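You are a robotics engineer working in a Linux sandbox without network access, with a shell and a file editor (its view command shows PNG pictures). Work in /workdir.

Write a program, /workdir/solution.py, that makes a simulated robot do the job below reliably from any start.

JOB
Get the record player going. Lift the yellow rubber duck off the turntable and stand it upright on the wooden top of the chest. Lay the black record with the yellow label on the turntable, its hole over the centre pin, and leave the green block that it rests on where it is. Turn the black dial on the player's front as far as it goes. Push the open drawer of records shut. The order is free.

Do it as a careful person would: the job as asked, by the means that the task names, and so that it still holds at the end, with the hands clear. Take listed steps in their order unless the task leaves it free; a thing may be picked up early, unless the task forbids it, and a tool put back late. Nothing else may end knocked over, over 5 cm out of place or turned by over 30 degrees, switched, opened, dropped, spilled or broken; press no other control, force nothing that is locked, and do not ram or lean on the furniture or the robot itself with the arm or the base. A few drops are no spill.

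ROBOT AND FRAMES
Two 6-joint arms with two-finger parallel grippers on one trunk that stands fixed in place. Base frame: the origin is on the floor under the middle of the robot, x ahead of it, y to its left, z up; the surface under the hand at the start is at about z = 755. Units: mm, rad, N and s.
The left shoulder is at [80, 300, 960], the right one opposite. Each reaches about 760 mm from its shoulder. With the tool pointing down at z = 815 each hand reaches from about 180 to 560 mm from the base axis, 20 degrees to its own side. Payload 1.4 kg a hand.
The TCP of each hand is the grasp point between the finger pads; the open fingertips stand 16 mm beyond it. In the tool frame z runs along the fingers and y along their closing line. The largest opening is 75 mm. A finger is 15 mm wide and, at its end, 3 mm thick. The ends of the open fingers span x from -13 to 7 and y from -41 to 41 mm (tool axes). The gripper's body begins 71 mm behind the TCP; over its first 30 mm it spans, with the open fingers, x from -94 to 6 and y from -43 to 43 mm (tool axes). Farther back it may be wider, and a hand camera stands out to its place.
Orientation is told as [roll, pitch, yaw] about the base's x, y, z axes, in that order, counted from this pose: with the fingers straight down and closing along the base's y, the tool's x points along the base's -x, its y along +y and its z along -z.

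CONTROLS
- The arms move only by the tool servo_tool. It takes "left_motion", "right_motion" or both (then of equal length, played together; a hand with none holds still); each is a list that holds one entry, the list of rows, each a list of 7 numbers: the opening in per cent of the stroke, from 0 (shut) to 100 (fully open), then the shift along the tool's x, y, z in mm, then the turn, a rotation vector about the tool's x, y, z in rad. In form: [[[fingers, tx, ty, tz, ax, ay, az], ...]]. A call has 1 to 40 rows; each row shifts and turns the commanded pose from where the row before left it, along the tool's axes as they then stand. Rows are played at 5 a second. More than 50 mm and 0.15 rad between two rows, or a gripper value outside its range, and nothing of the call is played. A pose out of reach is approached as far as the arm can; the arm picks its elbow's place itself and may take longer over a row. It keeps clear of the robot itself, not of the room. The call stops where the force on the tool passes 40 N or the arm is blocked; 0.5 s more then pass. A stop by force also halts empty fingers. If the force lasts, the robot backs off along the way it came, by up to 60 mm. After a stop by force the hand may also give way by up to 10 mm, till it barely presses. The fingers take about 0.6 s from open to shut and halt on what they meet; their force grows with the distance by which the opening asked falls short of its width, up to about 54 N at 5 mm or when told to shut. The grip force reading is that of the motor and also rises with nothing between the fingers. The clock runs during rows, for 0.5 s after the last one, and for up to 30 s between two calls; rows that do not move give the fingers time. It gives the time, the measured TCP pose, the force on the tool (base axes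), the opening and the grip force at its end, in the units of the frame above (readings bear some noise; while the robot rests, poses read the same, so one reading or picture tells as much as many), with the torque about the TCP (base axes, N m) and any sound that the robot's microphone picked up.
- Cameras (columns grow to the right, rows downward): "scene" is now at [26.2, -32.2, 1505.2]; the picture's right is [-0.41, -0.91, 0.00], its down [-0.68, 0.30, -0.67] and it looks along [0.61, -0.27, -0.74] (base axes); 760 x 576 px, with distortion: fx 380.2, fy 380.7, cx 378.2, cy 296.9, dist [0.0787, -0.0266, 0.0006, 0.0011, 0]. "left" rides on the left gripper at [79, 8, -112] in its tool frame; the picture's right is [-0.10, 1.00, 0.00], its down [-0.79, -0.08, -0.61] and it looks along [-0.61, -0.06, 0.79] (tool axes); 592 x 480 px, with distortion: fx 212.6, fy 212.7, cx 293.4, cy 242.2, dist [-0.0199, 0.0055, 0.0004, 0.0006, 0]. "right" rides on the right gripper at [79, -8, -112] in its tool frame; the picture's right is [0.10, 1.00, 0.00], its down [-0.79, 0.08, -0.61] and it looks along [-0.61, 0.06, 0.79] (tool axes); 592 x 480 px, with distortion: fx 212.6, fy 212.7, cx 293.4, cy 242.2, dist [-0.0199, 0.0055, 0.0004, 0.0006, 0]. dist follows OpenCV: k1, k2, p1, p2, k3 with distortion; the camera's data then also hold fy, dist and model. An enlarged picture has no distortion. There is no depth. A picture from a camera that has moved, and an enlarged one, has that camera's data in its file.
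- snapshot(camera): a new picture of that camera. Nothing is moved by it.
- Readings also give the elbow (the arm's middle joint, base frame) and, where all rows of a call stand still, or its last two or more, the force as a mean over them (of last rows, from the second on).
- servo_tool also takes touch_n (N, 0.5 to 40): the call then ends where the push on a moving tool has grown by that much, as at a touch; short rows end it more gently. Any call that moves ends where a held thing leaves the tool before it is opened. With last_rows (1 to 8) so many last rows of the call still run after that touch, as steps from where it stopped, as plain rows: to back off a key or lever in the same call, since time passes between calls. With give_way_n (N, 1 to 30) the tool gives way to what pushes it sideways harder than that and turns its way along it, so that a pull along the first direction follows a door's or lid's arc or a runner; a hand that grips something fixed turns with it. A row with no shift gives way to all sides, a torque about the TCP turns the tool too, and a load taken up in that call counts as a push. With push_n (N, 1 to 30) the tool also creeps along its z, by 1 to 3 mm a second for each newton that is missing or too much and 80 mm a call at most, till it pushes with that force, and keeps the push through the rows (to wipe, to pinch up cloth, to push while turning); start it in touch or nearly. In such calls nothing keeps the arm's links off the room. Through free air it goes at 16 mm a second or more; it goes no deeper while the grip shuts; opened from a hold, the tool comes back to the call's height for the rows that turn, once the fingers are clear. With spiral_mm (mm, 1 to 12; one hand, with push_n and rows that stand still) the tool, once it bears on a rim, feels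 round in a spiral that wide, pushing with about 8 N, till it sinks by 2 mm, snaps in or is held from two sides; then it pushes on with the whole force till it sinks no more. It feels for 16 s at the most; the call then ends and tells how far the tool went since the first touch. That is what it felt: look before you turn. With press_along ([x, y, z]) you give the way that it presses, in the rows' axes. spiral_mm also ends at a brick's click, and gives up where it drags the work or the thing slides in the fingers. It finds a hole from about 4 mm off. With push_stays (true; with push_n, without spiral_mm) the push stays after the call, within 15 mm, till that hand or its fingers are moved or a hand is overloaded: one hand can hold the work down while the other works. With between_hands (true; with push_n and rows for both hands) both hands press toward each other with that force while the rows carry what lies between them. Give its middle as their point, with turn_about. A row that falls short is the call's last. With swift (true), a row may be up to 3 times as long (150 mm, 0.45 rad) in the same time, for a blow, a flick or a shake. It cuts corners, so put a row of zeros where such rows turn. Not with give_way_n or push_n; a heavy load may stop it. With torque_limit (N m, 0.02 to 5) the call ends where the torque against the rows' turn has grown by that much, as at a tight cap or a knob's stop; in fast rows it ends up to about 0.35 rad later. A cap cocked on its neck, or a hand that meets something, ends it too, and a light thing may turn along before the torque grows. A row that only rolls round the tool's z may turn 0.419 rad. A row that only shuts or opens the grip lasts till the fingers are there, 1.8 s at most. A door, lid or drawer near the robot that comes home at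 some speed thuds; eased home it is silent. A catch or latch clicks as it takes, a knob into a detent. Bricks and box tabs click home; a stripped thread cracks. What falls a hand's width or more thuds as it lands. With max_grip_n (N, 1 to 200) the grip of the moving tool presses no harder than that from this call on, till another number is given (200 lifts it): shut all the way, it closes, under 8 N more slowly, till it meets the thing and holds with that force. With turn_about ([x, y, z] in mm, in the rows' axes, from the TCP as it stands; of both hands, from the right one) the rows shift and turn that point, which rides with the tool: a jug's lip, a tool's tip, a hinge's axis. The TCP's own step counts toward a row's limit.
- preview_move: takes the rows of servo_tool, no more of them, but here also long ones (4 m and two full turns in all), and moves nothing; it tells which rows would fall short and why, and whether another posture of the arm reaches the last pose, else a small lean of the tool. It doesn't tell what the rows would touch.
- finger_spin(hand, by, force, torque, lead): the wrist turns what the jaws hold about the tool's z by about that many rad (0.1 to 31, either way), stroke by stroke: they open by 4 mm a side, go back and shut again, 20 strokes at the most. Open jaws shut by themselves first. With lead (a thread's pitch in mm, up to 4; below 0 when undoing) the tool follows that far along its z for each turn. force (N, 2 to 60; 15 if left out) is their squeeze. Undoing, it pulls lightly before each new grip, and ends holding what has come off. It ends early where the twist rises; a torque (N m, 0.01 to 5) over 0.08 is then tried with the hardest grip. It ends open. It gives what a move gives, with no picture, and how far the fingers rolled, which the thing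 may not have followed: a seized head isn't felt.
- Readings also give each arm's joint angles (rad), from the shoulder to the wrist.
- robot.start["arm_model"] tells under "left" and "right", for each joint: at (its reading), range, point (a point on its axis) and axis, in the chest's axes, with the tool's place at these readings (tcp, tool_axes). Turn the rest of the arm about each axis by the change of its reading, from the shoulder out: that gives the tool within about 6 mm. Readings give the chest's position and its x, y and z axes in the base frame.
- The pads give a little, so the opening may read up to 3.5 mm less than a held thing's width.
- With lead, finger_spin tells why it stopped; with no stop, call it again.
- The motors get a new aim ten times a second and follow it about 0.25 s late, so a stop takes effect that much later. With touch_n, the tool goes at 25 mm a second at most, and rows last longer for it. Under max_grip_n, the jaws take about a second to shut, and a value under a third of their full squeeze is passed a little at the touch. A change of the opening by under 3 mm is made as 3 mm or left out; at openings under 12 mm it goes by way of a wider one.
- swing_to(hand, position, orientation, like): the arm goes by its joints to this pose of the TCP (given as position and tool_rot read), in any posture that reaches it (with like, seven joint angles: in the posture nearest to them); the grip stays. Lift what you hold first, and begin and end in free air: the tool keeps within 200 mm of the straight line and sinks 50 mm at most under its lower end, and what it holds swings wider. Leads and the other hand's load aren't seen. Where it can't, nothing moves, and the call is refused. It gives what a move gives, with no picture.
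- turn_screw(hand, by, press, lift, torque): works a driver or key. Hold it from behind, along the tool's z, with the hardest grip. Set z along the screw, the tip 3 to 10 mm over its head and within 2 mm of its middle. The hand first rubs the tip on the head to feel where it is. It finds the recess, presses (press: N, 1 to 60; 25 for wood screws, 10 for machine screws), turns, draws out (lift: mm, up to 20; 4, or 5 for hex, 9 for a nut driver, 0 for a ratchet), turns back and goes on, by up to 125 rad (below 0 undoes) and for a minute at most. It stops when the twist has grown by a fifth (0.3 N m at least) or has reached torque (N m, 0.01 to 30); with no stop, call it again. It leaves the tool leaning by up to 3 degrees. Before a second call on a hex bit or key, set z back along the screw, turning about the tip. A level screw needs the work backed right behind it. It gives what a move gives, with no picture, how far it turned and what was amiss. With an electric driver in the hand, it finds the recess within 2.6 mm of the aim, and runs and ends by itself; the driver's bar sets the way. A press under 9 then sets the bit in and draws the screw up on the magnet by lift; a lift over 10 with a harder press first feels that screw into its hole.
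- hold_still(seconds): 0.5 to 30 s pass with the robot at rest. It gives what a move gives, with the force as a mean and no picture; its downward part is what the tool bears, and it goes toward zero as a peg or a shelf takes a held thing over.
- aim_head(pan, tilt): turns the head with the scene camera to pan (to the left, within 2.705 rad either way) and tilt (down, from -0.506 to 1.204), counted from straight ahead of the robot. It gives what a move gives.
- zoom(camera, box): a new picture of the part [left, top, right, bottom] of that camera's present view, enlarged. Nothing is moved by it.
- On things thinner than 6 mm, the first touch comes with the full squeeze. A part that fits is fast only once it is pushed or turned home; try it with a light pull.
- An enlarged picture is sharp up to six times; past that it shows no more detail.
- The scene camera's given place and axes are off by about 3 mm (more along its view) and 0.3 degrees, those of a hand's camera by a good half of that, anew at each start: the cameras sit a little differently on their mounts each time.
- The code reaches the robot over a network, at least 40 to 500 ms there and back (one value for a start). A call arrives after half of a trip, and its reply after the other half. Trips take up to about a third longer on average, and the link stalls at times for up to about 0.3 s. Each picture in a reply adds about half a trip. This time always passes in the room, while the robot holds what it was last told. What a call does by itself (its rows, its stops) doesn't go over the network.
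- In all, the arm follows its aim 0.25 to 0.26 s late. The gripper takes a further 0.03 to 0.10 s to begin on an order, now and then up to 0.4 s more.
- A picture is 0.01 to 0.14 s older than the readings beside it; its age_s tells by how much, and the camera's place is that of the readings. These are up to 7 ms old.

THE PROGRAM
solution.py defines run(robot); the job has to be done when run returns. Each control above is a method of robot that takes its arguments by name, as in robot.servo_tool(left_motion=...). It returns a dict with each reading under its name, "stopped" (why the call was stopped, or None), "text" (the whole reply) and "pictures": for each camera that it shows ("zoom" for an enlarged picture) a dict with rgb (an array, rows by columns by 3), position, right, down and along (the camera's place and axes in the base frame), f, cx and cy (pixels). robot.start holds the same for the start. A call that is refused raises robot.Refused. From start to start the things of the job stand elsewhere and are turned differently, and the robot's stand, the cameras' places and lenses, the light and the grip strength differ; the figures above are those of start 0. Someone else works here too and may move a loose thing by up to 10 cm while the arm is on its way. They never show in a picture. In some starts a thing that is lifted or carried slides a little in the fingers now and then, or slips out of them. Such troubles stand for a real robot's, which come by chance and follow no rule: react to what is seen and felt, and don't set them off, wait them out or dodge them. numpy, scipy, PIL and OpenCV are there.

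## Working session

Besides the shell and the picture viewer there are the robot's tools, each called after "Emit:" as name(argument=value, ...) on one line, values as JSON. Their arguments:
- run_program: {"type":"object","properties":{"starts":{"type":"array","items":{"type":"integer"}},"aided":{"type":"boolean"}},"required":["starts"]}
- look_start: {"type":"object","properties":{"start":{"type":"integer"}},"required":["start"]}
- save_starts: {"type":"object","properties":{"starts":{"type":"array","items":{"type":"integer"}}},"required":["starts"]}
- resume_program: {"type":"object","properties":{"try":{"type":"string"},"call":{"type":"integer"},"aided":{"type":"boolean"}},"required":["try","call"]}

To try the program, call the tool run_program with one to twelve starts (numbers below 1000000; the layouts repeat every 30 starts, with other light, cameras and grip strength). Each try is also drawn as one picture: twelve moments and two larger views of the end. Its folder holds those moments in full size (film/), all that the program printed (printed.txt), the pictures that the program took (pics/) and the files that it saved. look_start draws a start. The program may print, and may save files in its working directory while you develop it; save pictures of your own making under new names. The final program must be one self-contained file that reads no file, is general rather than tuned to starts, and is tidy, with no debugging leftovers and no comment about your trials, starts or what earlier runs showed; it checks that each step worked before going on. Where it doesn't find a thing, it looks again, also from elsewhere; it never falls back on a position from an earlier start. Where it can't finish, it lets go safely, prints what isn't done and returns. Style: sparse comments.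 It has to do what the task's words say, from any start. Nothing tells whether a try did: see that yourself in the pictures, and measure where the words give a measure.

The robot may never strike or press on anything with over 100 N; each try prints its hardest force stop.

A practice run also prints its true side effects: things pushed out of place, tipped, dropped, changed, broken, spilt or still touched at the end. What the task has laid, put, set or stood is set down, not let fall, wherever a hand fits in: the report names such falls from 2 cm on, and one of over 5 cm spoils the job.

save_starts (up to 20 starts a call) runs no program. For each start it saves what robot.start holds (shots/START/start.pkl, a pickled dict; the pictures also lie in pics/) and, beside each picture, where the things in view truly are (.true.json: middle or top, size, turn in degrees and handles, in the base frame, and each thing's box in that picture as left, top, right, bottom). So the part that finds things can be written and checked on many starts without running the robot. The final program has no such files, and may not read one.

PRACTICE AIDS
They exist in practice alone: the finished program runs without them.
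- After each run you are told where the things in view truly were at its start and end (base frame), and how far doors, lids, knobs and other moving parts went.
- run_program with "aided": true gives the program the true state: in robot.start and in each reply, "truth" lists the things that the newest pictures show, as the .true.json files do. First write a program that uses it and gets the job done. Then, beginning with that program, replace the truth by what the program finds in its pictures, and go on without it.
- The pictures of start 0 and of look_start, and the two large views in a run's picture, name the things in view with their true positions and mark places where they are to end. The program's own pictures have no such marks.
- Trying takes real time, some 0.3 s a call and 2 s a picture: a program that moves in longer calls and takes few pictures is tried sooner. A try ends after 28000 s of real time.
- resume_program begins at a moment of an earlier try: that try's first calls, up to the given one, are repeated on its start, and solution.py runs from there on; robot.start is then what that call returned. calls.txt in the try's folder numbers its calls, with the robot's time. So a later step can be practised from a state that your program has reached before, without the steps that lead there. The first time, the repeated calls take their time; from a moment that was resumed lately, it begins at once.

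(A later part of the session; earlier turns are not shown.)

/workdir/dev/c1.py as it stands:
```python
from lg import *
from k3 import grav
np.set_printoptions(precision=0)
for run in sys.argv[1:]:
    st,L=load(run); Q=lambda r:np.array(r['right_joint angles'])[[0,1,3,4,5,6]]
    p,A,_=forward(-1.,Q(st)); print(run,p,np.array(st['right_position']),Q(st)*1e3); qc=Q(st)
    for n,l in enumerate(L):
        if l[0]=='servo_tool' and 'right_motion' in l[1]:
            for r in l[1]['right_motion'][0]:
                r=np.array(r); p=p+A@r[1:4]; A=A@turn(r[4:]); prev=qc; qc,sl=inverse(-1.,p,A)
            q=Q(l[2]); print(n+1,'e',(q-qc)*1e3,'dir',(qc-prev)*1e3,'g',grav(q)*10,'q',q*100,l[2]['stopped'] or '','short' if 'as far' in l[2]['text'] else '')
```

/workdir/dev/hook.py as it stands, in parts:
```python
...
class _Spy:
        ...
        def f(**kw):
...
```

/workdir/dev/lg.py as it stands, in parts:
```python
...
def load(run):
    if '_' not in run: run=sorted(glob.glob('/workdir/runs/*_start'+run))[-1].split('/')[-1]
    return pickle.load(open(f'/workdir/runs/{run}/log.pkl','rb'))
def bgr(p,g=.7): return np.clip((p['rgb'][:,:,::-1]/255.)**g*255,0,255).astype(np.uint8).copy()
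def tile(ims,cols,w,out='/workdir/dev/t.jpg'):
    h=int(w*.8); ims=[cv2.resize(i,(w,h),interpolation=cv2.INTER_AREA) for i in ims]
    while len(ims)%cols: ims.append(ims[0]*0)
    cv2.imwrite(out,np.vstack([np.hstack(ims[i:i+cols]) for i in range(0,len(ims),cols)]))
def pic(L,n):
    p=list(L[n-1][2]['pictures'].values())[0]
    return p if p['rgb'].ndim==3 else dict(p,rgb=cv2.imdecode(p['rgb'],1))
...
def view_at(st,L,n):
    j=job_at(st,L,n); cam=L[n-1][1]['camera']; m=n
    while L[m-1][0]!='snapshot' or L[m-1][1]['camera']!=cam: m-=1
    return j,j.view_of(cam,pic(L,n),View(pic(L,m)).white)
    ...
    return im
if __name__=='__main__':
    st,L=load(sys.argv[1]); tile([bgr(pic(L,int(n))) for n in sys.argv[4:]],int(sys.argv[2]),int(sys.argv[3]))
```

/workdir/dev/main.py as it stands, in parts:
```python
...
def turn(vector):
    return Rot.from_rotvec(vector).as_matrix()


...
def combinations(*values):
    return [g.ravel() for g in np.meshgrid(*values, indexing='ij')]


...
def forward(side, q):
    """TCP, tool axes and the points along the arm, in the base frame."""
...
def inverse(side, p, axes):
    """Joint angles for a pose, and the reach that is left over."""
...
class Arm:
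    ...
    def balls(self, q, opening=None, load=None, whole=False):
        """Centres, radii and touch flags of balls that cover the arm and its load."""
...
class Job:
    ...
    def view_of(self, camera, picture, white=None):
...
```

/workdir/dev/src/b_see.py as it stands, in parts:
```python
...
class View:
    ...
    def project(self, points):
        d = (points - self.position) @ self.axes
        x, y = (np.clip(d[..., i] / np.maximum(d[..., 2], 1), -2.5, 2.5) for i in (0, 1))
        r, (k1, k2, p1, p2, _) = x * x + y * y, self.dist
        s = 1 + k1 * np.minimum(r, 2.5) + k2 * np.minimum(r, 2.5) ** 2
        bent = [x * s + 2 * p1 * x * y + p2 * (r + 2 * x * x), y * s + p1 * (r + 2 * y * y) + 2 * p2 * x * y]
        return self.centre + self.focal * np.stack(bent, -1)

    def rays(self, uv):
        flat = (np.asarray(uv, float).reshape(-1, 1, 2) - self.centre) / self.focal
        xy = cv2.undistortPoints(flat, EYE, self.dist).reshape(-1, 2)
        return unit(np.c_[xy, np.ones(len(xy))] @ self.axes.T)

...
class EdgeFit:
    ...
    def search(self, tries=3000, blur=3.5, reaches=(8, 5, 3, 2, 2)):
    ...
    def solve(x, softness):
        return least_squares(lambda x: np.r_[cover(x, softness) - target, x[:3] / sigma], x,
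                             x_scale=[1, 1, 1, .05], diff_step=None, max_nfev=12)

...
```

View /workdir/runs/010_start7/film.png

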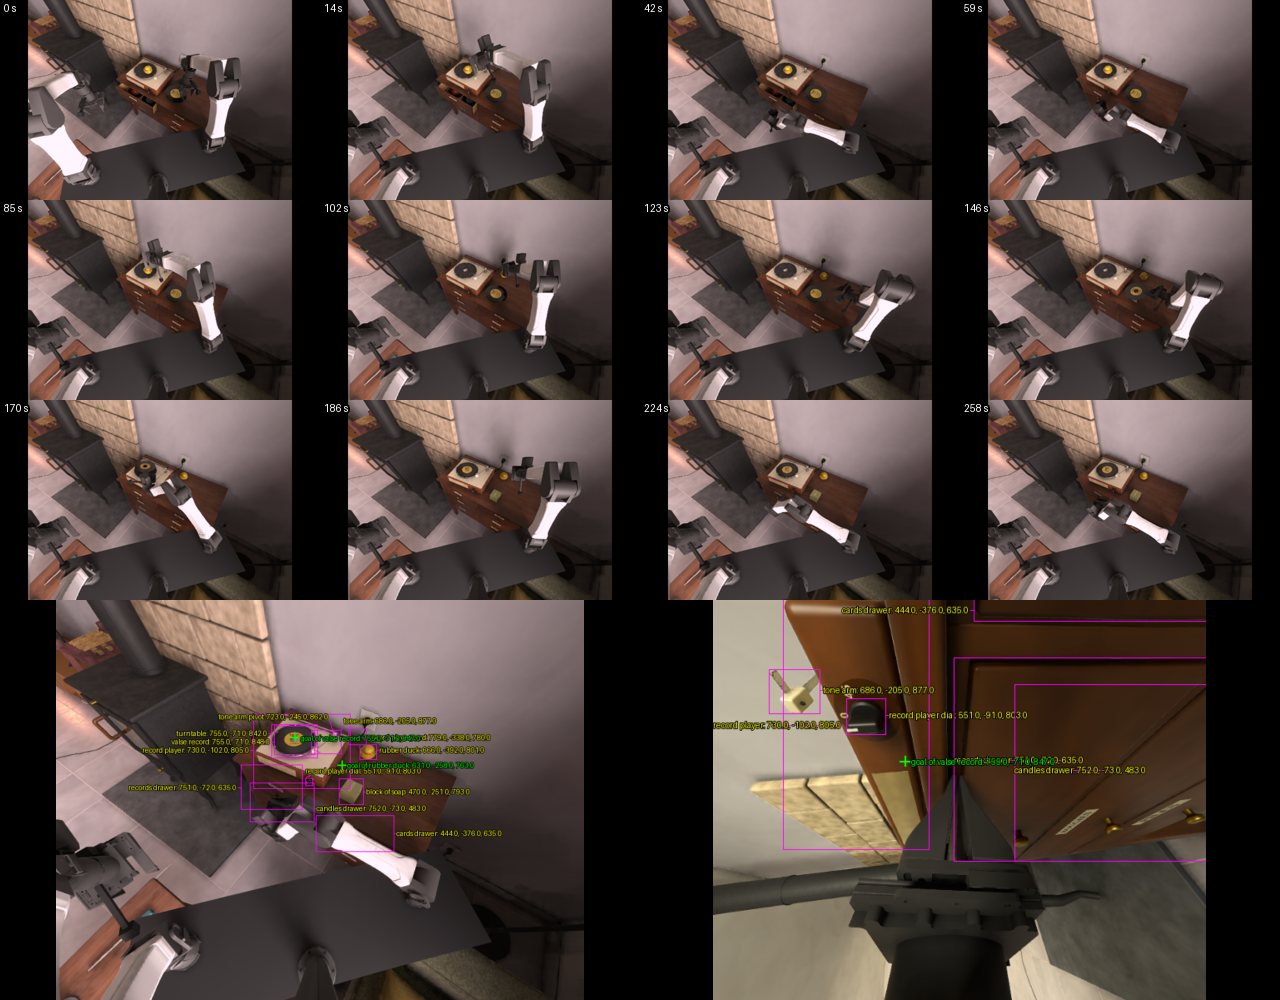

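```bash
cd /workdir/dev && python lg.py 010_start7 3 480 62 86 103 84 90 128; python - <<'E'
from lg import *
st,L=load('010_start7'); print(L[103][2]['text'][:700]); print(L[103][1])
E
python c1.py 010_start7 | sed 's/  */ /g' | awk '$1>=93 && $1<=119' | cut -c1-150; grep -A70 "best the turntable" ../runs/010_start21/dev.txt | grep -v "^learn\|settle\|snapshot scene\|zoom" | cut -c1-170 | sed 's/  */ /g'; tail -8 ../runs/010_start10/dev.txt
```

```text
time_s: 174.5
left_position: [225.6, 388.3, 962.6]
left_tool_rot: [-0.012, -0.541, 0.499]
left_contact_force: [1.3, -0.6, 1.5]
left_mean force: [1.31, -0.14, 2.09]
left_torque: [0.01, 0.04, -0.09]
left_width: 75.0
left_grasp_force: 0.1
left_joint angles: [-0.499, -0.695, 0.0, 2.393, 0.902, 1.559, -0.002]
left_elbow: [-71.0, 229.0, 1162.9]
right_position: [658.2, -43.1, 916.7]
right_tool_rot: [1.498, 0.073, -1.909]
right_contact_force: [-0.8, -0.1, 0.9]
right_mean force: [-0.56, -0.57, -0.14]
right_torque: [-0.02, -0.04, -0.01]
right_width: 11.0
right_grasp_force: 0.3
right_joint angles: [0.564, 1.004, 0.0, 1.532, -0.85, 2.464, 1.735]
right_elbow: [265.1, -169.9, 1102.0]
right hand out of rea
{'right_motion': [[[14.506666666666666, 0.0, 0.0, 0.0, 0.0, 0.0, 0.0], [27.546666666666667, 0.0, 0.0, 0.0, 0.0, 0.0, 0.0], [40.586666666666666, 0.0, 0.0, 0.0, 0.0, 0.0, 0.0], [53.626666666666665, 0.0, 0.0, 0.0, 0.0, 0.0, 0.0], [66.66666666666667, 0.0, 0.0, 0.0, 0.0, 0.0, 0.0]]]}
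93 e [ -2. -6. 4. 3. -11. -6.] dir [-1. 5. 8. -7. 1. 2.] g [ -0. 107. 41. 9. -0. -0.] q [ 56. 98. 154. -78. 246. 175.] 
94 e [ -4. 8. 11. 1. -12. -2.] dir [ 0. -9. -4. 5. 2. 0.] g [ -0. 107. 41. 9. -0. -0.] q [ 56. 98. 154. -78. 246. 175.] 
95 e [ -3. 8. 16. 3. -10. 1.] dir [ 3. -0. -6. -7. 0. -10.] g [ -0. 107. 41. 9. -0. -0.] q [ 56. 98. 154. -78. 246. 174.] 
96 e [-3. 8. 15. 3. -1. -5.] dir [ -0. 0. -6. 0. -16. 7.] g [ -0. 107. 41. 9. -0. -0.] q [ 56. 98. 154. -78. 245. 174.] 
97 e [ -2. -20. 3. -19. -8. -9.] dir [ -1. 12. -2. -10. 2. 1.] g [ -0. 108. 41. 9. -0. -0.] q [ 56. 100. 153. -84. 246. 174.] 
98 e [ -2. -29. -12. -38. -6. -10.] dir [-0. 5. 6. 11. -0. 1.] g [ -0. 108. 41. 9. -0. -0.] q [ 56. 100. 153. -84. 246. 174.] 
99 e [ -2. -33. -19. -40. -1. -10.] dir [0. 7. 7. 0. 0. 2.] g [ -0. 108. 41. 9. -0. -0.] q [ 56. 101. 153. -84. 247. 175.] 
100 e [ -0. -33. -21. -54. 8. -17.] dir [ 0. -0. 7. 0. -13. 0.] g [ -0. 108. 41. 9. -0. -0.] q [ 56. 101. 153. -85. 246. 174.] 
101 e [ -0. -33. -22. -55. 12. -24.] dir [ 0. -0. 1. 0. -3. 5.] g [ -0. 108. 41. 9. -0. -0.] q [ 56. 101. 153. -85. 246. 174.] 
104 e [ -0. -38. -22. -52. 13. -27.] dir [0. 0. 0. 0. 0. 0.] g [ -0. 108. 41. 9. -0. -0.] q [ 56. 100. 153. -85. 246. 174.] short
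107 e [ -1. 50. -14. -246. 9. -55.] dir [ 7. -12. 26. -10. 6. 4.] g [ -0. 100. 34. 9. -0. -0.] q [ 62. 98. 177. -114. 252. 174.] 
108 e [ -1. 80. 35. -229. 11. -37.] dir [ 3. -48. 1. 74. 3. 5.] g [-0. 94. 34. 9. -0. -0.] q [ 64. 87. 188. -102. 254. 177.] 
109 e [ -23. 13. 159. -250. -45. 38.] dir [-37. -9. 5. 78. -10. -53.] g [-0. 72. 44. 9. 0. -0.] q [-27. 36. 202. -18. 155. -1.] 
113 e [ -23. 13. 162. -250. -45. 40.] dir [0. 0. 0. 0. 0. 0.] g [-0. 72. 44. 9. 0. -0.] q [-27. 36. 202. -18. 155. -1.] 
114 e [ 1. -50. 156. -210. 39. -7.] dir [ 2. 15. 8. 17. 52. -49.] g [ -0. 117. 46. 6. -1. -0.] q [ 94. 110. 98. 50. 192. -58.] 
115 e [-12. 70. -74. -67. 37. 22.] dir [ 2. 15. 9. 15. 52. -50.] g [ -0. 115. 37. -0. -3. -0.] q [ 96. 143. 86. 87. 265. -124.] 
116 e [ -4. 72. -21. -97. 37. 11.] dir [ -4. -12. -7. 4. 3. -3.] g [ -0. 115. 37. -0. -3. -0.] q [ 95. 140. 90. 85. 266. -126.] 
117 e [ -3. 66. -3. -115. 41. 5.] dir [ -5. 1. -16. 1. 0. 1.] g [ -0. 115. 37. 0. -3. -0.] q [ 95. 140. 90. 83. 266. -127.] 
118 e [ -1. 64. -5. -108. 52. 7.] dir [ -0. -0. 0. -0. -21. 18.] g [ -0. 115. 37. 0. -3. -0.] q [ 95. 139. 90. 84. 265. -125.] 
119 e [ 1. 64. -14. -103. 45. 15.] dir [ -3. 0. -0. -0. 10. -15.] g [ -0. 115. 38. 0. -3. -0.] q [ 95. 139. 89. 84. 265. -125.] 
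best the turntable 13
 #71 t139 go<lay_record 29 p [ 58.6 -48.5 156.1] F [2 0 3] T [ 0 -10 10] w 1.1 58 q [-34 49 238 -99 236 178] 
go [ 56.4 -46.9 163. ] az 110 pitch 10 yz 79.8 
 #73 snapshot right sight_player<lay_record TRUE record [ 8 -7 147] y39 t11
fit_player 94/140 [-0. 0.6 0.4] [-2.8 -0.5 0.9] strain 2 
fit_label 0.22 [ 5. -3.6 145.3] n [-5.9 8.8] 
sight_hold [37. -0. 64.6] 
best the turntable 13
 #76 t142 line<lay_record 2 p [ 57.3 -48.8 128.5] F [ 2 -1 4] T [ -8 -12 -2] w 1.1 58 q [ -34 62 236 -111 236 179] 
 #78 snapshot right sight_player<lay_record TRUE record [ 5 -7 121] y39 t10
fit_player 91/152 [-0. 0.1 -0.1] [-0.4 0.7 -0.1] strain 0 
fit_label 0.13 [ 2.4 -3.8 120.1] n [-5.2 8.4] 
sight_hold [37. -0. 64.6] 
 #81 t145 line<lay_record 2 p [ 58.1 -47.6 124.1] F [ 3 -2 3] T [-4 -6 -1] w 1.1 58 q [ -34 64 236 -113 236 179] 
 #83 t147 line<lay_record 3 p [ 54.2 -47.9 117.6] F [ 2 -3 5] T [-14 -16 -24] w 1.1 58 q [ -34 70 235 -120 236 178] 
fit_label 0.02 [ -1.8 -2.1 107.8] n [-4.2 7.9] 
sight_hold [37. -0. 64.6] 
 #90 t152 grip<lay_record 5 p [ 49.1 -44.9 150.6] F [ 0 -4 10] T [ -43 -104 -40] w 48.8 0 q [ -33 67 234 -130 237 175] 
fit_label 0.14 [-26.8 5.7 148.1] n [0.7 4.1] 
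sight_hold [37. -0. 64.6] 
 #93 t155 line<lay_record 11 p [ 89.3 -77.2 121.2] F [-2 2 -4] T [ 7 -1 -2] w 49.6 0 q [ -30 64 254 -135 240 179] 
 #94 t157 line<lay_record 6 p [101.9 -87.9 155.3] F [-1 2 -6] T [8 6 8] w 49.6 0 q [ -28 42 261 -118 242 180] 
 #95 t166 park<survey 40 p [527.2 -32.3 112.1] F [-1 -2 -1] T [ 1 3 -6] w 49.6 0 q [-176 24 196 83 144 14] 
 #96 t168 park<survey 5 p [ 583.1 -132.4 125.8] F [-3 -3 -2] T [ 4 1 -6] w 49.6 0 q [-200 29 191 120 157 0] 
find_label 0.71 [ 21. -23.3 84.2] n [ 0.4 -0.4] 
find_label 0.85 [ 24. -25.7 88.4] n [ 3.8 -4.8] 
find_duck 0.82 [328.8 135.3 0.4] 148 
fit_duck 0.91 [332. 133.8 0.7] 171 
survey duck [332. 133.8 0.7] 171 record [ 24. -25.7 88.4] n [ 3.8 -4.8] drawer 1.0 [2.1s]
best the dial 27
 #100 t172 grip<turn_dial 1 p [ 582.8 -132.2 125.8] F [-2 -2 0] T [ 5 -2 0] w 45.9 0 q [-200 29 191 120 157 0] 
 #101 t180 go<turn_dial 40 p [ 73.2 -223.8 59.9] F [-4 1 1] T [-8 -1 -5] w 45.9 0 q [ 3 65 166 92 234 173] 
 #102 t183 go<turn_dial 8 p [ 148.5 -211.4 37.7] F [-1 1 -1] T [-6 2 -6] w 45.9 0 q [ 15 90 166 124 276 172] 
go [ 145. -210.8 40. ] az 78 pitch 19 yz -30.0 
 #103 snapshot right sight_player<turn_dial 
fit_player 39/39 [-0.2 -0.8 0.1] [ 2.2 -1.1 -1.2] strain 1 
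best the dial 27
 #105 t185 line<turn_dial 4 p [ 145.8 -187.1 38.6] F [-4 -3 -1] T [-5 1 -8] w 45.9 0 q [ 8 87 170 110 280 159] 
 #107 snapshot right sight_player<turn_dial 
fit_player 33/44 [-0. -0. -0.] [ 0.1 0. -0.1] strain 0 
 #109 t187 line<turn_dial 2 p [ 145.5 -181.2 38.3] F [-4 -3 -1] T [-5 4 -7] w 45.9 0 q [ 7 85 173 103 280 153] 
 #111 t190 line<turn_dial 8 p [ 145.6 -162.3 38.6] F [-4 -3 -3] T [-9 1 -4] w 45.9 0 q [ 2 83 177 90 282 140] 
 #113 t192 grip<turn_dial 1 p [ 145.5 -159.3 41.1] F [2 2 0] T [-19 -3 12] w 25.5 29 q [ 1 82 177 89 283 139] 
 #114 snapshot right turn_dial<_run_module_as_main TRUE dial 1
 #115 t195 turn_dial 10 p [ 144.5 -159.7 40. ] F [-6 -3 0] T [ 2 -4 -20] w 25.5 29 q [ 0 63 207 41 280 135] 
 #116 t198 turn_dial 10 p [ 143.9 -159.6 39.6] F [-5 -1 0] T [ 9 -16 -1] w 25.5 28 q [ -1 51 235 -10 274 135] 
 #117 t201 turn_dial 10 p [ 141.7 -163.2 39.2] F [ 1 2 -2] T [-19 3 35] w 8.9 40 q [ -2 52 258 -65 269 141] stopped in row 10 (right hand): the held thing left th
 #118 t204 turn_dial 14 p [ 143.7 -161.4 39. ] F [-3 -3 2] T [ 2 -10 -41] w 8.9 40 q [ -5 70 272 -126 264 144] 
 #119 snapshot right turn_dial<_run_module_as_main TRUE record [ 2 -39 91] y-2 t6 TRUE dial 48
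 #120 t205 grip<turn_dial 1 p [ 146. -160.8 37.7] F [ 0 -1 1] T [-4 -1 2] w 44.0 0 q [ -5 70 272 -125 265 144] 
 #121 t207 line<turn_dial 6 p [ 143.2 -200.3 41.6] F [0 0 0] T [-3 -2 0] w 44.0 0 q [ 12 62 271 -97 279 166] 
 #122 snapshot right sight_player<turn_dial TRUE record [-40 -3 91] y-89 t6
fit_player 51/62 [-0.2 -0.2 0.2] [-0.2 -0.8 -1.1] strain 0 
 #124 t217 park<survey 40 p [465.7 16.6 133.9] F [-2 -5 -2] T [ 8 10 -2] w 44.0 0 q [-162 27 187 78 130 20] 
  #38 t74 go<reach_for_duck<move_duck 16 p [  -4.8 -111.9  217.7] F [-2  4  2] T [ -9 -10  11] w 74.2 0 q [ 85  70 108  53 207  67]  
go [  -2.3 -109.8  217.7] az 96 pitch 38 yz 9.4 
  #39 snapshot right sight_player<sight_duck<reach_ 
fit_player 119/150 [0.2 0.3 0.1] [-1.4 -2.9  3.3] strain 2 
learn [ -6  11   0  28 -20 -29  -2   4   1  -2   1  -1  -2   3   0] [ 0.2  5.  -1.8] 
fit_duck 0.72 [  2.2 -38.6  83. ] 206 
find_duck 0.73 [  2.  -41.3  83.8] 210 
HITCH the duck is not where it was
```

View /workdir/dev/t.jpg

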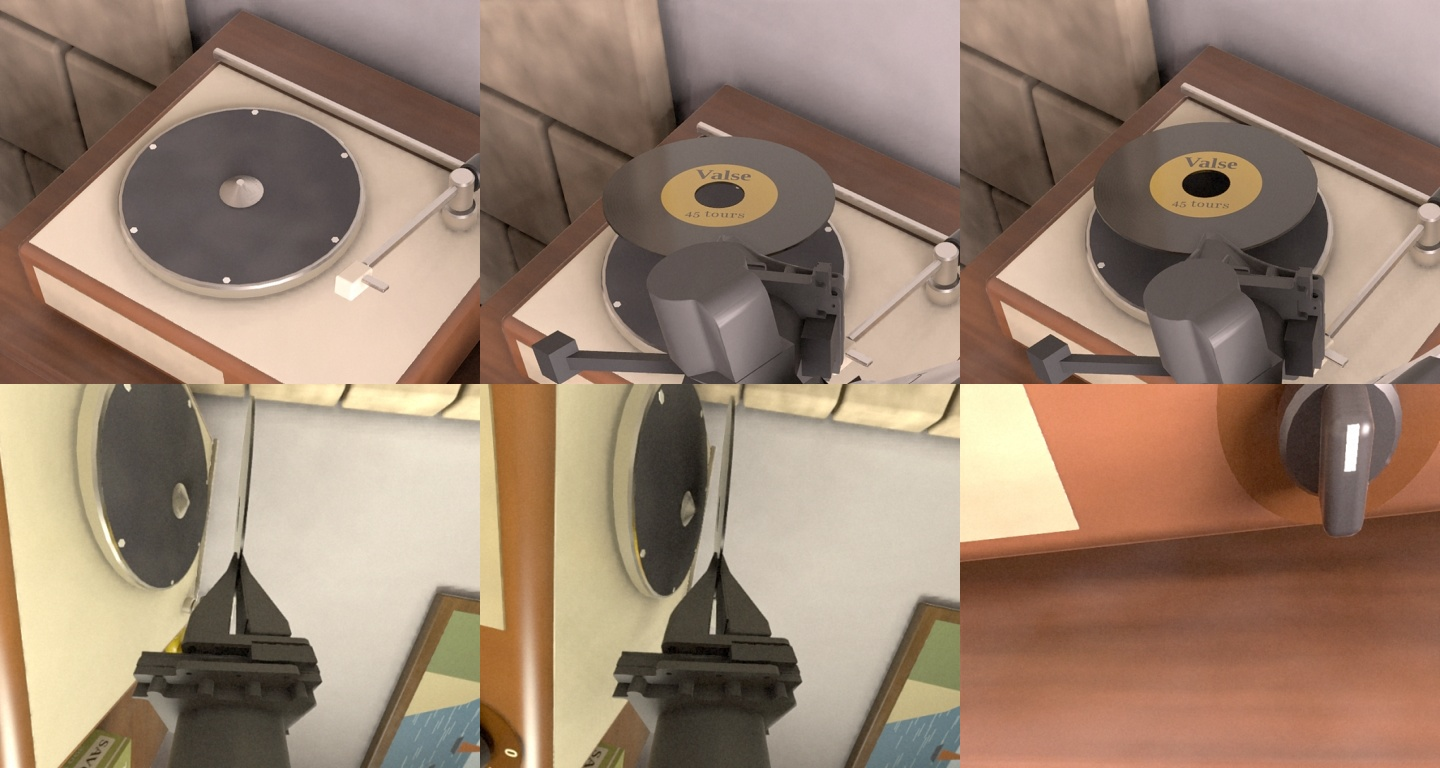

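```bash
cd /workdir/dev && cat >> lg.py <<'E'
def dbox(im,v,lo,hi,c=(0,0,255),p=np.zeros(3),A=np.eye(3)):
    import itertools
    C=np.array(list(itertools.product(*zip(lo,hi))),float)
    for a,b in itertools.combinations(C,2):
        if (a!=b).sum()==1: cv2.polylines(im,[v.project(p+np.linspace(a,b,8)@A.T).astype(np.int32)],False,c,1,cv2.LINE_AA)
def dballs(im,v,C,R,c=(0,255,0)):
    for x,r in zip(C,R):
        dd=(x-v.position)@v.axes[:,2]
        if dd>r: cv2.circle(im,tuple(int(k) for k in v.project(x)),int(v.focal[0]*r/dd),c,1,cv2.LINE_AA)
E
python - <<'E'
import re
s=open('/workdir/dev/lg.py').read(); m=re.search(r"if __name__=='__main__':\n.*\n",s); s=s.replace(m.group(0),'')+m.group(0); open('/workdir/dev/lg.py','w').write(s)
E
cat > g4.py <<'E'
from lg import *
st,L=load('010_start7'); ims=[]
for n in (62,103,10,14,44,46):
    j,v=view_at(st,L,n)
    if L[n-1][1]['camera']=='right': j.arm.error=L[n][4]['error']; v=j.view_of('right',pic(L,n))
    im=bgr(pic(L,n)); dbox(im,v,(143,-47,100),(180,110,130))
    if n==103: dballs(im,v,*j.arm.balls(j.arm.q,load=np.zeros((0,4)))[:2])
    if n in(10,14,44,46): im=im[:300,100:475]
    ims.append(im)
tile(ims,3,520)
E
python g4.py
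```

```text
(no output)
```

View /workdir/dev/t.jpg

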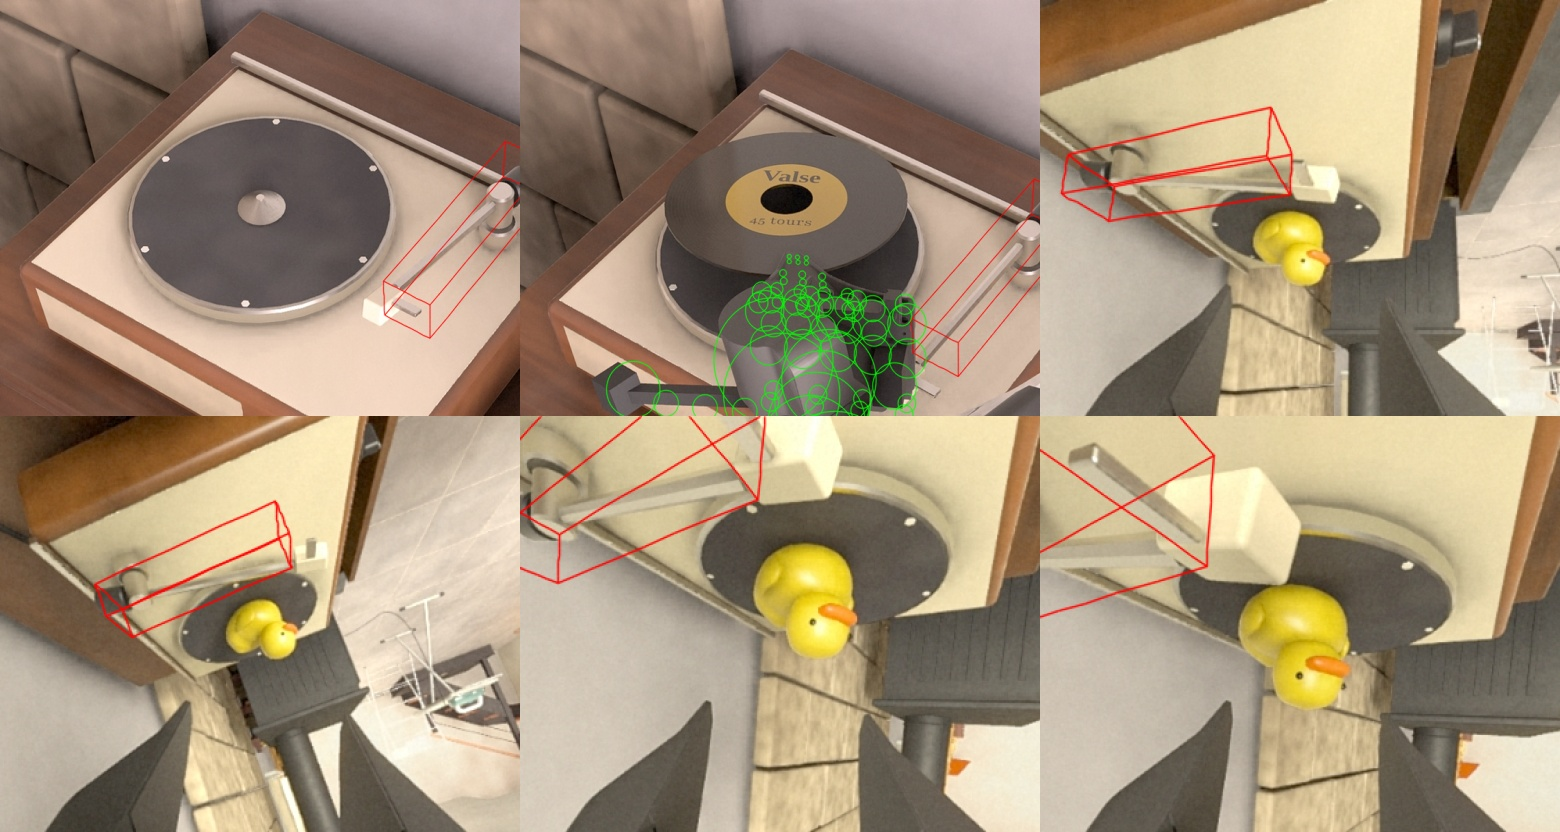

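```bash
cd /workdir/dev && cat > g5.py <<'E'
from lg import *
st,L=load('010_start7'); V={}
for n in (62,10,12,14,44,46):
    j,v=view_at(st,L,n)
    if L[n-1][1]['camera']=='right': j.arm.error=L[n][4]['error']; v=j.view_of('right',pic(L,n))
    V[n]=v
off={10:(1040,0),14:(0,416),44:(520,416),46:(1040,416)}
def px(n,u,w): return (u/.684,w/.722) if n==62 else (100+(u-off[n][0])/1.387,(w-off[n][1])/1.387)
def tri(obs):
    A=0;b=0
    for n,u,w in obs:
        r=V[n].rays([px(n,u,w)])[0]; M=np.eye(3)-np.outer(r,r); A=A+M; b=b+M@V[n].position
    return np.linalg.solve(A,b)
print('lift',tri([(62,416,313),(10,1298,163),(14,311,540),(46,1078,457)]))
print('front top right',tri([(10,1332,189),(44,826,478),(46,1228,540)]))
print('front top left',tri([(10,1335,202),(44,828,497),(46,1287,582)]))
ims=[]
for n,v in V.items():
    im=bgr(pic(L,n)); dbox(im,v,(145,-78,112),(165,-50,140)); dbox(im,v,(165,-68,132),(184,-56,140),(255,0,0)); dbox(im,v,(140.5,-156,25),(149.5,-146,55),(0,255,0)); dbox(im,v,(132,-146,27),(158,-135,53),(0,255,255))
    c=v.project(np.array([150,-100,90.])).astype(int); h=110 if n!=62 else 250
    if n in (44,46): c=v.project(np.array([150,-50,120.])).astype(int); c[1]=max(c[1],90)
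    ims.append(cv2.getRectSubPix(im,(2*h,int(1.6*h)),(int(c[0]),int(c[1]))))
tile(ims,3,480)
E
python g5.py
```

```text
lift [178.9 -62.7 137.5]
front top right [165.2 -81.3 147.1]
front top left [149.1 -78.5 143.1]
```

View /workdir/dev/t.jpg

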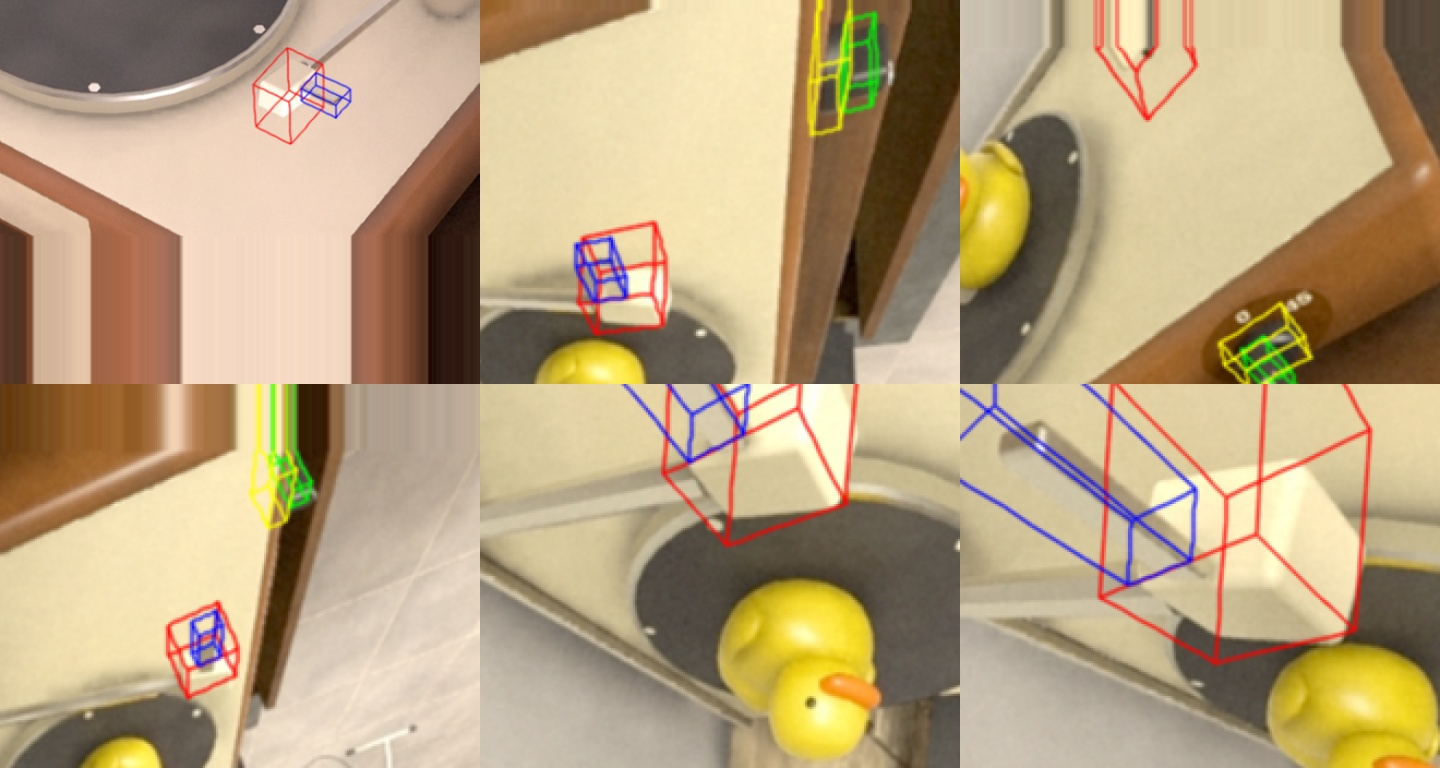

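```bash
cd /workdir/dev && python - <<'E'
from lg import *
st,L=load('010_start7'); print(L[103][2]['text'][680:1100]); print(L[106][2]['text'][600:1100])
np.set_printoptions(precision=0)
Q=lambda r:np.array(r['right_joint angles'])[[0,1,3,4,5,6]]
p,A,_=forward(-1.,Q(L[103][2]))
for n in range(104,120):
    l=L[n]
    if l[0]=='servo_tool':
        for r in l[1]['right_motion'][0]:
            r=np.array(r); p=p+A@r[1:4]; A=A@turn(r[4:])
        pm,Am,_=forward(-1.,Q(l[2])); print(n+1,(Q(l[2])-inverse(-1.,p,A)[0])*1e3,(pm-p)@A,Rot.from_matrix(A.T@Am).as_rotvec()*1e3,[k for k in l[2] if not k.startswith(('left_','right_'))])
E
```

```text
ight hand out of reach, approached as far as the arm can: row 1 (row 1: the arm can't take that pose from this posture; short by 0.0 mm and 0.087 rad)
right joints allow a turn about the tool's z of: [0.175, -3.665]
chest position: [-0.1, -0.1, 960.2]
chest axes: [[1.0, 0.0, 0.0], [0.0, 1.0, 0.0], [0.0, 0.0, 1.0]]
head pan, tilt: [-0.218, 1.035]
right joints allow a turn about the tool's z of: [0.175, -3.84]
chest position: [-0.2, -0.1, 960.2]
chest axes: [[1.0, 0.0, 0.0001], [0.0, 1.0, 0.0], [-0.0001, 0.0, 1.0]]
head pan, tilt: [-0.218, 1.035]
107 [  -0.   81.    6. -177.   -5.  -18.] [ -3. -13.  -1.] [-51.  14.  55.] ['stopped', 'text', 'time_s', "right joints allow a turn about the tool's z of", 'chest position', 'chest axes', 'head pan, tilt', 'truth', 'pictures']
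108 [  -3.  114.   43. -149.   -6.    2.] [-12. -49.  -0.] [ 6.  1. -4.] ['stopped', 'text', 'time_s', "right joints allow a turn about the tool's z of", 'chest position', 'chest axes', 'head pan, tilt', 'truth', 'pictures']
109 [ -12.   74.  108. -184.  -11.   -3.] [39. -4. 26.] [-1. -2.  4.] ['stopped', 'text', 'time_s', "right joints allow a turn about the tool's z of", 'chest position', 'chest axes', 'head pan, tilt', 'truth', 'pictures']
113 [ -12.   74.  111. -184.  -11.   -1.] [40. -4. 26.] [-1.  1.  6.] ['stopped', 'text', 'time_s', "right joints allow a turn about the tool's z of", 'chest position', 'chest axes', 'head pan, tilt', 'truth', 'pictures']
114 [   2.  -14.  170. -176.  -10.   11.] [11. 22. 24.] [  2. -22.  17.] ['stopped', 'text', 'time_s', "right joints allow a turn about the tool's z of", 'chest position', 'chest axes', 'head pan, tilt', 'truth', 'pictures']
115 [  3.  80.  -5. -66. -16.  26.] [-34.  16.  17.] [ -7. -14.  16.] ['stopped', 'text', 'time_s', "right joints allow a turn about the tool's z of", 'chest position', 'chest axes', 'head pan, tilt', 'truth', 'pictures']
116 [  8.  86.  40. -92. -15.  14.] [-43.  27.  20.] [-13. -11. -20.] ['stopped', 'text', 'time_s', "right joints allow a turn about the tool's z of", 'chest position', 'chest axes', 'head pan, tilt', 'truth', 'pictures']
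117 [   9.   81.   58. -109.  -11.    9.] [-44.  28.  20.] [ -8.  -9. -21.] ['stopped', 'text', 'time_s', "right joints allow a turn about the tool's z of", 'chest position', 'chest axes', 'head pan, tilt', 'truth', 'pictures']
118 [  11.   79.   56. -102.    1.   11.] [-41.  27.  19.] [ -5.   2. -23.] ['stopped', 'text', 'time_s', "right joints allow a turn about the tool's z of", 'chest position', 'chest axes', 'head pan, tilt', 'truth', 'pictures']
119 [ 12.  79.  47. -97.  -7.  19.] [-41.  26.  18.] [ -5.  -6. -12.] ['stopped', 'text', 'time_s', "right joints allow a turn about the tool's z of", 'chest position', 'chest axes', 'head pan, tilt', 'truth', 'pictures']
```

```bash
cd /workdir/dev && python - <<'E'
from lg import *
st,L=load('010_start7'); print(L[107][2]['text'][330:1100]); print(np.round(L[107][1]['right_motion'],2).tolist()); print(L[108][2]['text'][330:420])
E
sed -n 104,112p ../runs/010_start7/calls.txt | cut -c1-250
```

```text
47.9, 906.7]
right_tool_rot: [1.485, 0.078, -1.909]
right_contact_force: [4.3, 4.0, -4.7]
right_torque: [-0.01, -0.08, -0.03]
right_width: 50.2
right_grasp_force: 0.1
right_joint angles: [0.637, 0.866, 0.0, 1.876, -1.021, 2.536, 1.773]
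right_elbow: [238.2, -167.9, 1130.9]
right joints allow a turn about the tool's z of: [0.175, -3.84]
chest position: [-0.1, -0.1, 960.2]
chest axes: [[1.0, 0.0, 0.0], [0.0, 1.0, 0.0], [0.0, 0.0, 1.0]]
head pan, tilt: [-0.218, 1.035]
[[[66.67, -3.04, 1.03, -7.11, -0.04, 0.01, 0.04], [66.67, 0.74, 11.86, -2.87, 0.01, -0.0, -0.02], [66.67, 0.53, 11.82, -3.04, 0.01, -0.0, -0.02], [66.67, 0.33, 11.77, -3.21, 0.01, -0.0, -0.02]]]
7.8, 893.9]
right_tool_rot: [0.008, -0.941, -0.253]
right_contact_force: [6.8, -1.1, -2.3]
104 174.5 s servo_tool
105 174.8 s snapshot
106 175.2 s zoom
107 178.2 s servo_tool
108 180.0 s servo_tool
109 186.1 s servo_tool
110 186.3 s snapshot
111 187.2 s zoom
112 188.0 s zoom
```

```bash
cd /workdir/dev && cat > c2.py <<'E'
from lg import *
Q=lambda r:np.array(r['right_joint angles'])[[0,1,3,4,5,6]]
def tau(r):
    q=Q(r); p,A,_=forward(-1.,q); P,B,_=forward(-1.,q+np.eye(6)*1e-5)
    return (Rot.from_matrix(B@A.T).as_rotvec()@r['right_torque']+(P-p)@r['right_contact_force']/1e3)/1e-5
for run,last in (('009_start10',99),('009_start3',99),('010_start7',103),('010_start21',116)):
    st,L=load(run); p,A,_=forward(-1.,Q(st)); E=[];T=[]
    for n,l in enumerate(L[:last]):
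        if l[0]=='servo_tool' and 'right_motion' in l[1]:
            for r in l[1]['right_motion'][0]:
                r=np.array(r); p=p+A@r[1:4]; A=A@turn(r[4:])
            E.append(Q(l[2])-inverse(-1.,p,A)[0]); T.append(tau(l[2]))
    E,T=np.array(E),np.array(T); f=[np.polyfit(T[:,j],E[:,j],1) for j in range(6)]
    print(run,'kp',np.array([1/x[0] for x in f]),'off',np.array([x[1] for x in f])*1e3,'res',np.array([(E[:,j]-np.polyval(f[j],T[:,j])).std() for j in range(6)])*1e3)
st,L=load('010_start7'); K=np.array([80,80,80,10,10,10])
for n in range(96,116):
    if L[n][0]=='servo_tool': r=L[n][2]; a=Q(r)-tau(r)/K; print(n+1,np.round(tau(r)/K*1e3),forward(-1.,a)[0],forward(-1.,Q(r))[0],np.round(a*100))
E
python c2.py
```

```text
009_start10 kp [1021.5  641.9  225.6 -551.6 -364.6  222.5] off [-2.  -2.   4.  -3.2 -2.6 -0.7] res [ 4.4 11.6 12.   9.9  8.3  7.7]
009_start3 kp [  923.3   367.    189.8 -1036.5  -166.1  -269.3] off [-1.8  6.2 -5.   1.2 -2.6 -1.8] res [ 5.9 11.5 14.3 14.6  8.1  7. ]
010_start7 kp [ 73.6 108.2 136.2 894.4 113.   38.9] off [ -0.    2.8   3.6  -2.6 -17.7   3.7] res [ 7.4 12.8 11.8 17.2 20.7 12.6]
010_start21 kp [124.4 111.3 161.7 231.4  72.2  20.8] off [ 1.6 -1.4  0.7 -1.7  0.   0.2] res [ 6.2 13.2  8.7 21.2  8.2 11.7]
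97 [ -7. -29.  -3. -57.  85.   2.] [654.1 -26.6 882.7] [659.  -43.  915.6] [ 57. 103. 153. -78. 237. 174.]
98 [  4. -23. -18. -33. -13. -15.] [655.4 -51.2 888.4] [659.2 -43.2 916.1] [ 56. 103. 155. -80. 247. 176.]
99 [   3.  -49.  -30. -103.    7.    0.] [647.9 -51.8 850.7] [659.1 -44.1 914.1] [ 56. 106. 156. -74. 246. 175.]
100 [ 12. -36. -27. -56. -28. -19.] [652.5 -59.8 871.6] [658.  -42.7 914.8] [ 55. 104. 156. -80. 249. 176.]
101 [ -1. -45. -26. -85.  22. -11.] [648.  -44.6 858.8] [658.  -42.7 914.9] [ 57. 105. 156. -77. 244. 175.]
104 [  2.  -7.  -3. -20.   5.   3.] [657.5 -43.6 907.2] [658.1 -42.8 917.2] [ 56. 101. 154. -83. 246. 173.]
107 [ -3. -22. -10. -39.  13. -16.] [604.3 -41.3 882.3] [608.  -42.7 906. ] [  62.  100.  178. -110.  250.  176.]
108 [ 13.  28.   4.  77. -77. -19.] [592.4 -66.7 940.7] [588.8 -48.3 906.9] [  62.   84.  187. -110.  261.  179.]
109 [  3.   7. -17. -90.  -1.  10.] [ 516.6 -424.1  876.8] [ 537.8 -427.9  894. ] [-27.  36. 203.  -9. 155.  -2.]
113 [  1.  -1. -13. -64.  -0.   4.] [ 521.1 -423.9  877.2] [ 536.9 -427.5  892.8] [-27.  36. 203. -11. 155.  -1.]
114 [-1. -9. -4. -0.  3.  2.] [466.8 126.9 800.4] [469.  128.  806.9] [ 95. 111.  98.  50. 192. -58.]
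115 [-31.   1.  18. 119.  67.  39.] [476.5  34.8 755.2] [477.    2.6 762.3] [  99.  143.   85.   75.  258. -128.]
116 [ 28.   7. -11. -95. -84. -24.] [482.6 -20.5 789. ] [479.3   2.3 772.6] [  93.  139.   91.   95.  274. -124.]
```

```bash
cd /workdir/dev && cat > g6.py <<'E'
from lg import *
st,L=load('010_start21'); ims=[]
for n in (75,106,108,123,119):
    j,v=view_at(st,L,n); im=bgr(pic(L,n)); im[...,0]=np.where(v.free<.5,np.minimum(im[...,0].astype(int)+50,255),im[...,0])
    if n in(106,108): dbox(im,v,(140.5,-159,25),(149.5,-148,55),(0,255,0))
    ims.append(im)
st,L=load('010_start10'); ims.append(bgr(pic(L,39)))
tile(ims,3,440)
E
sed -i 's/(75,106,108,123,119)/(75,104,108,123,119)/; s/n in(106,108)/n in(104,108)/' g6.py; python g6.py
```

```text
(no output)
```

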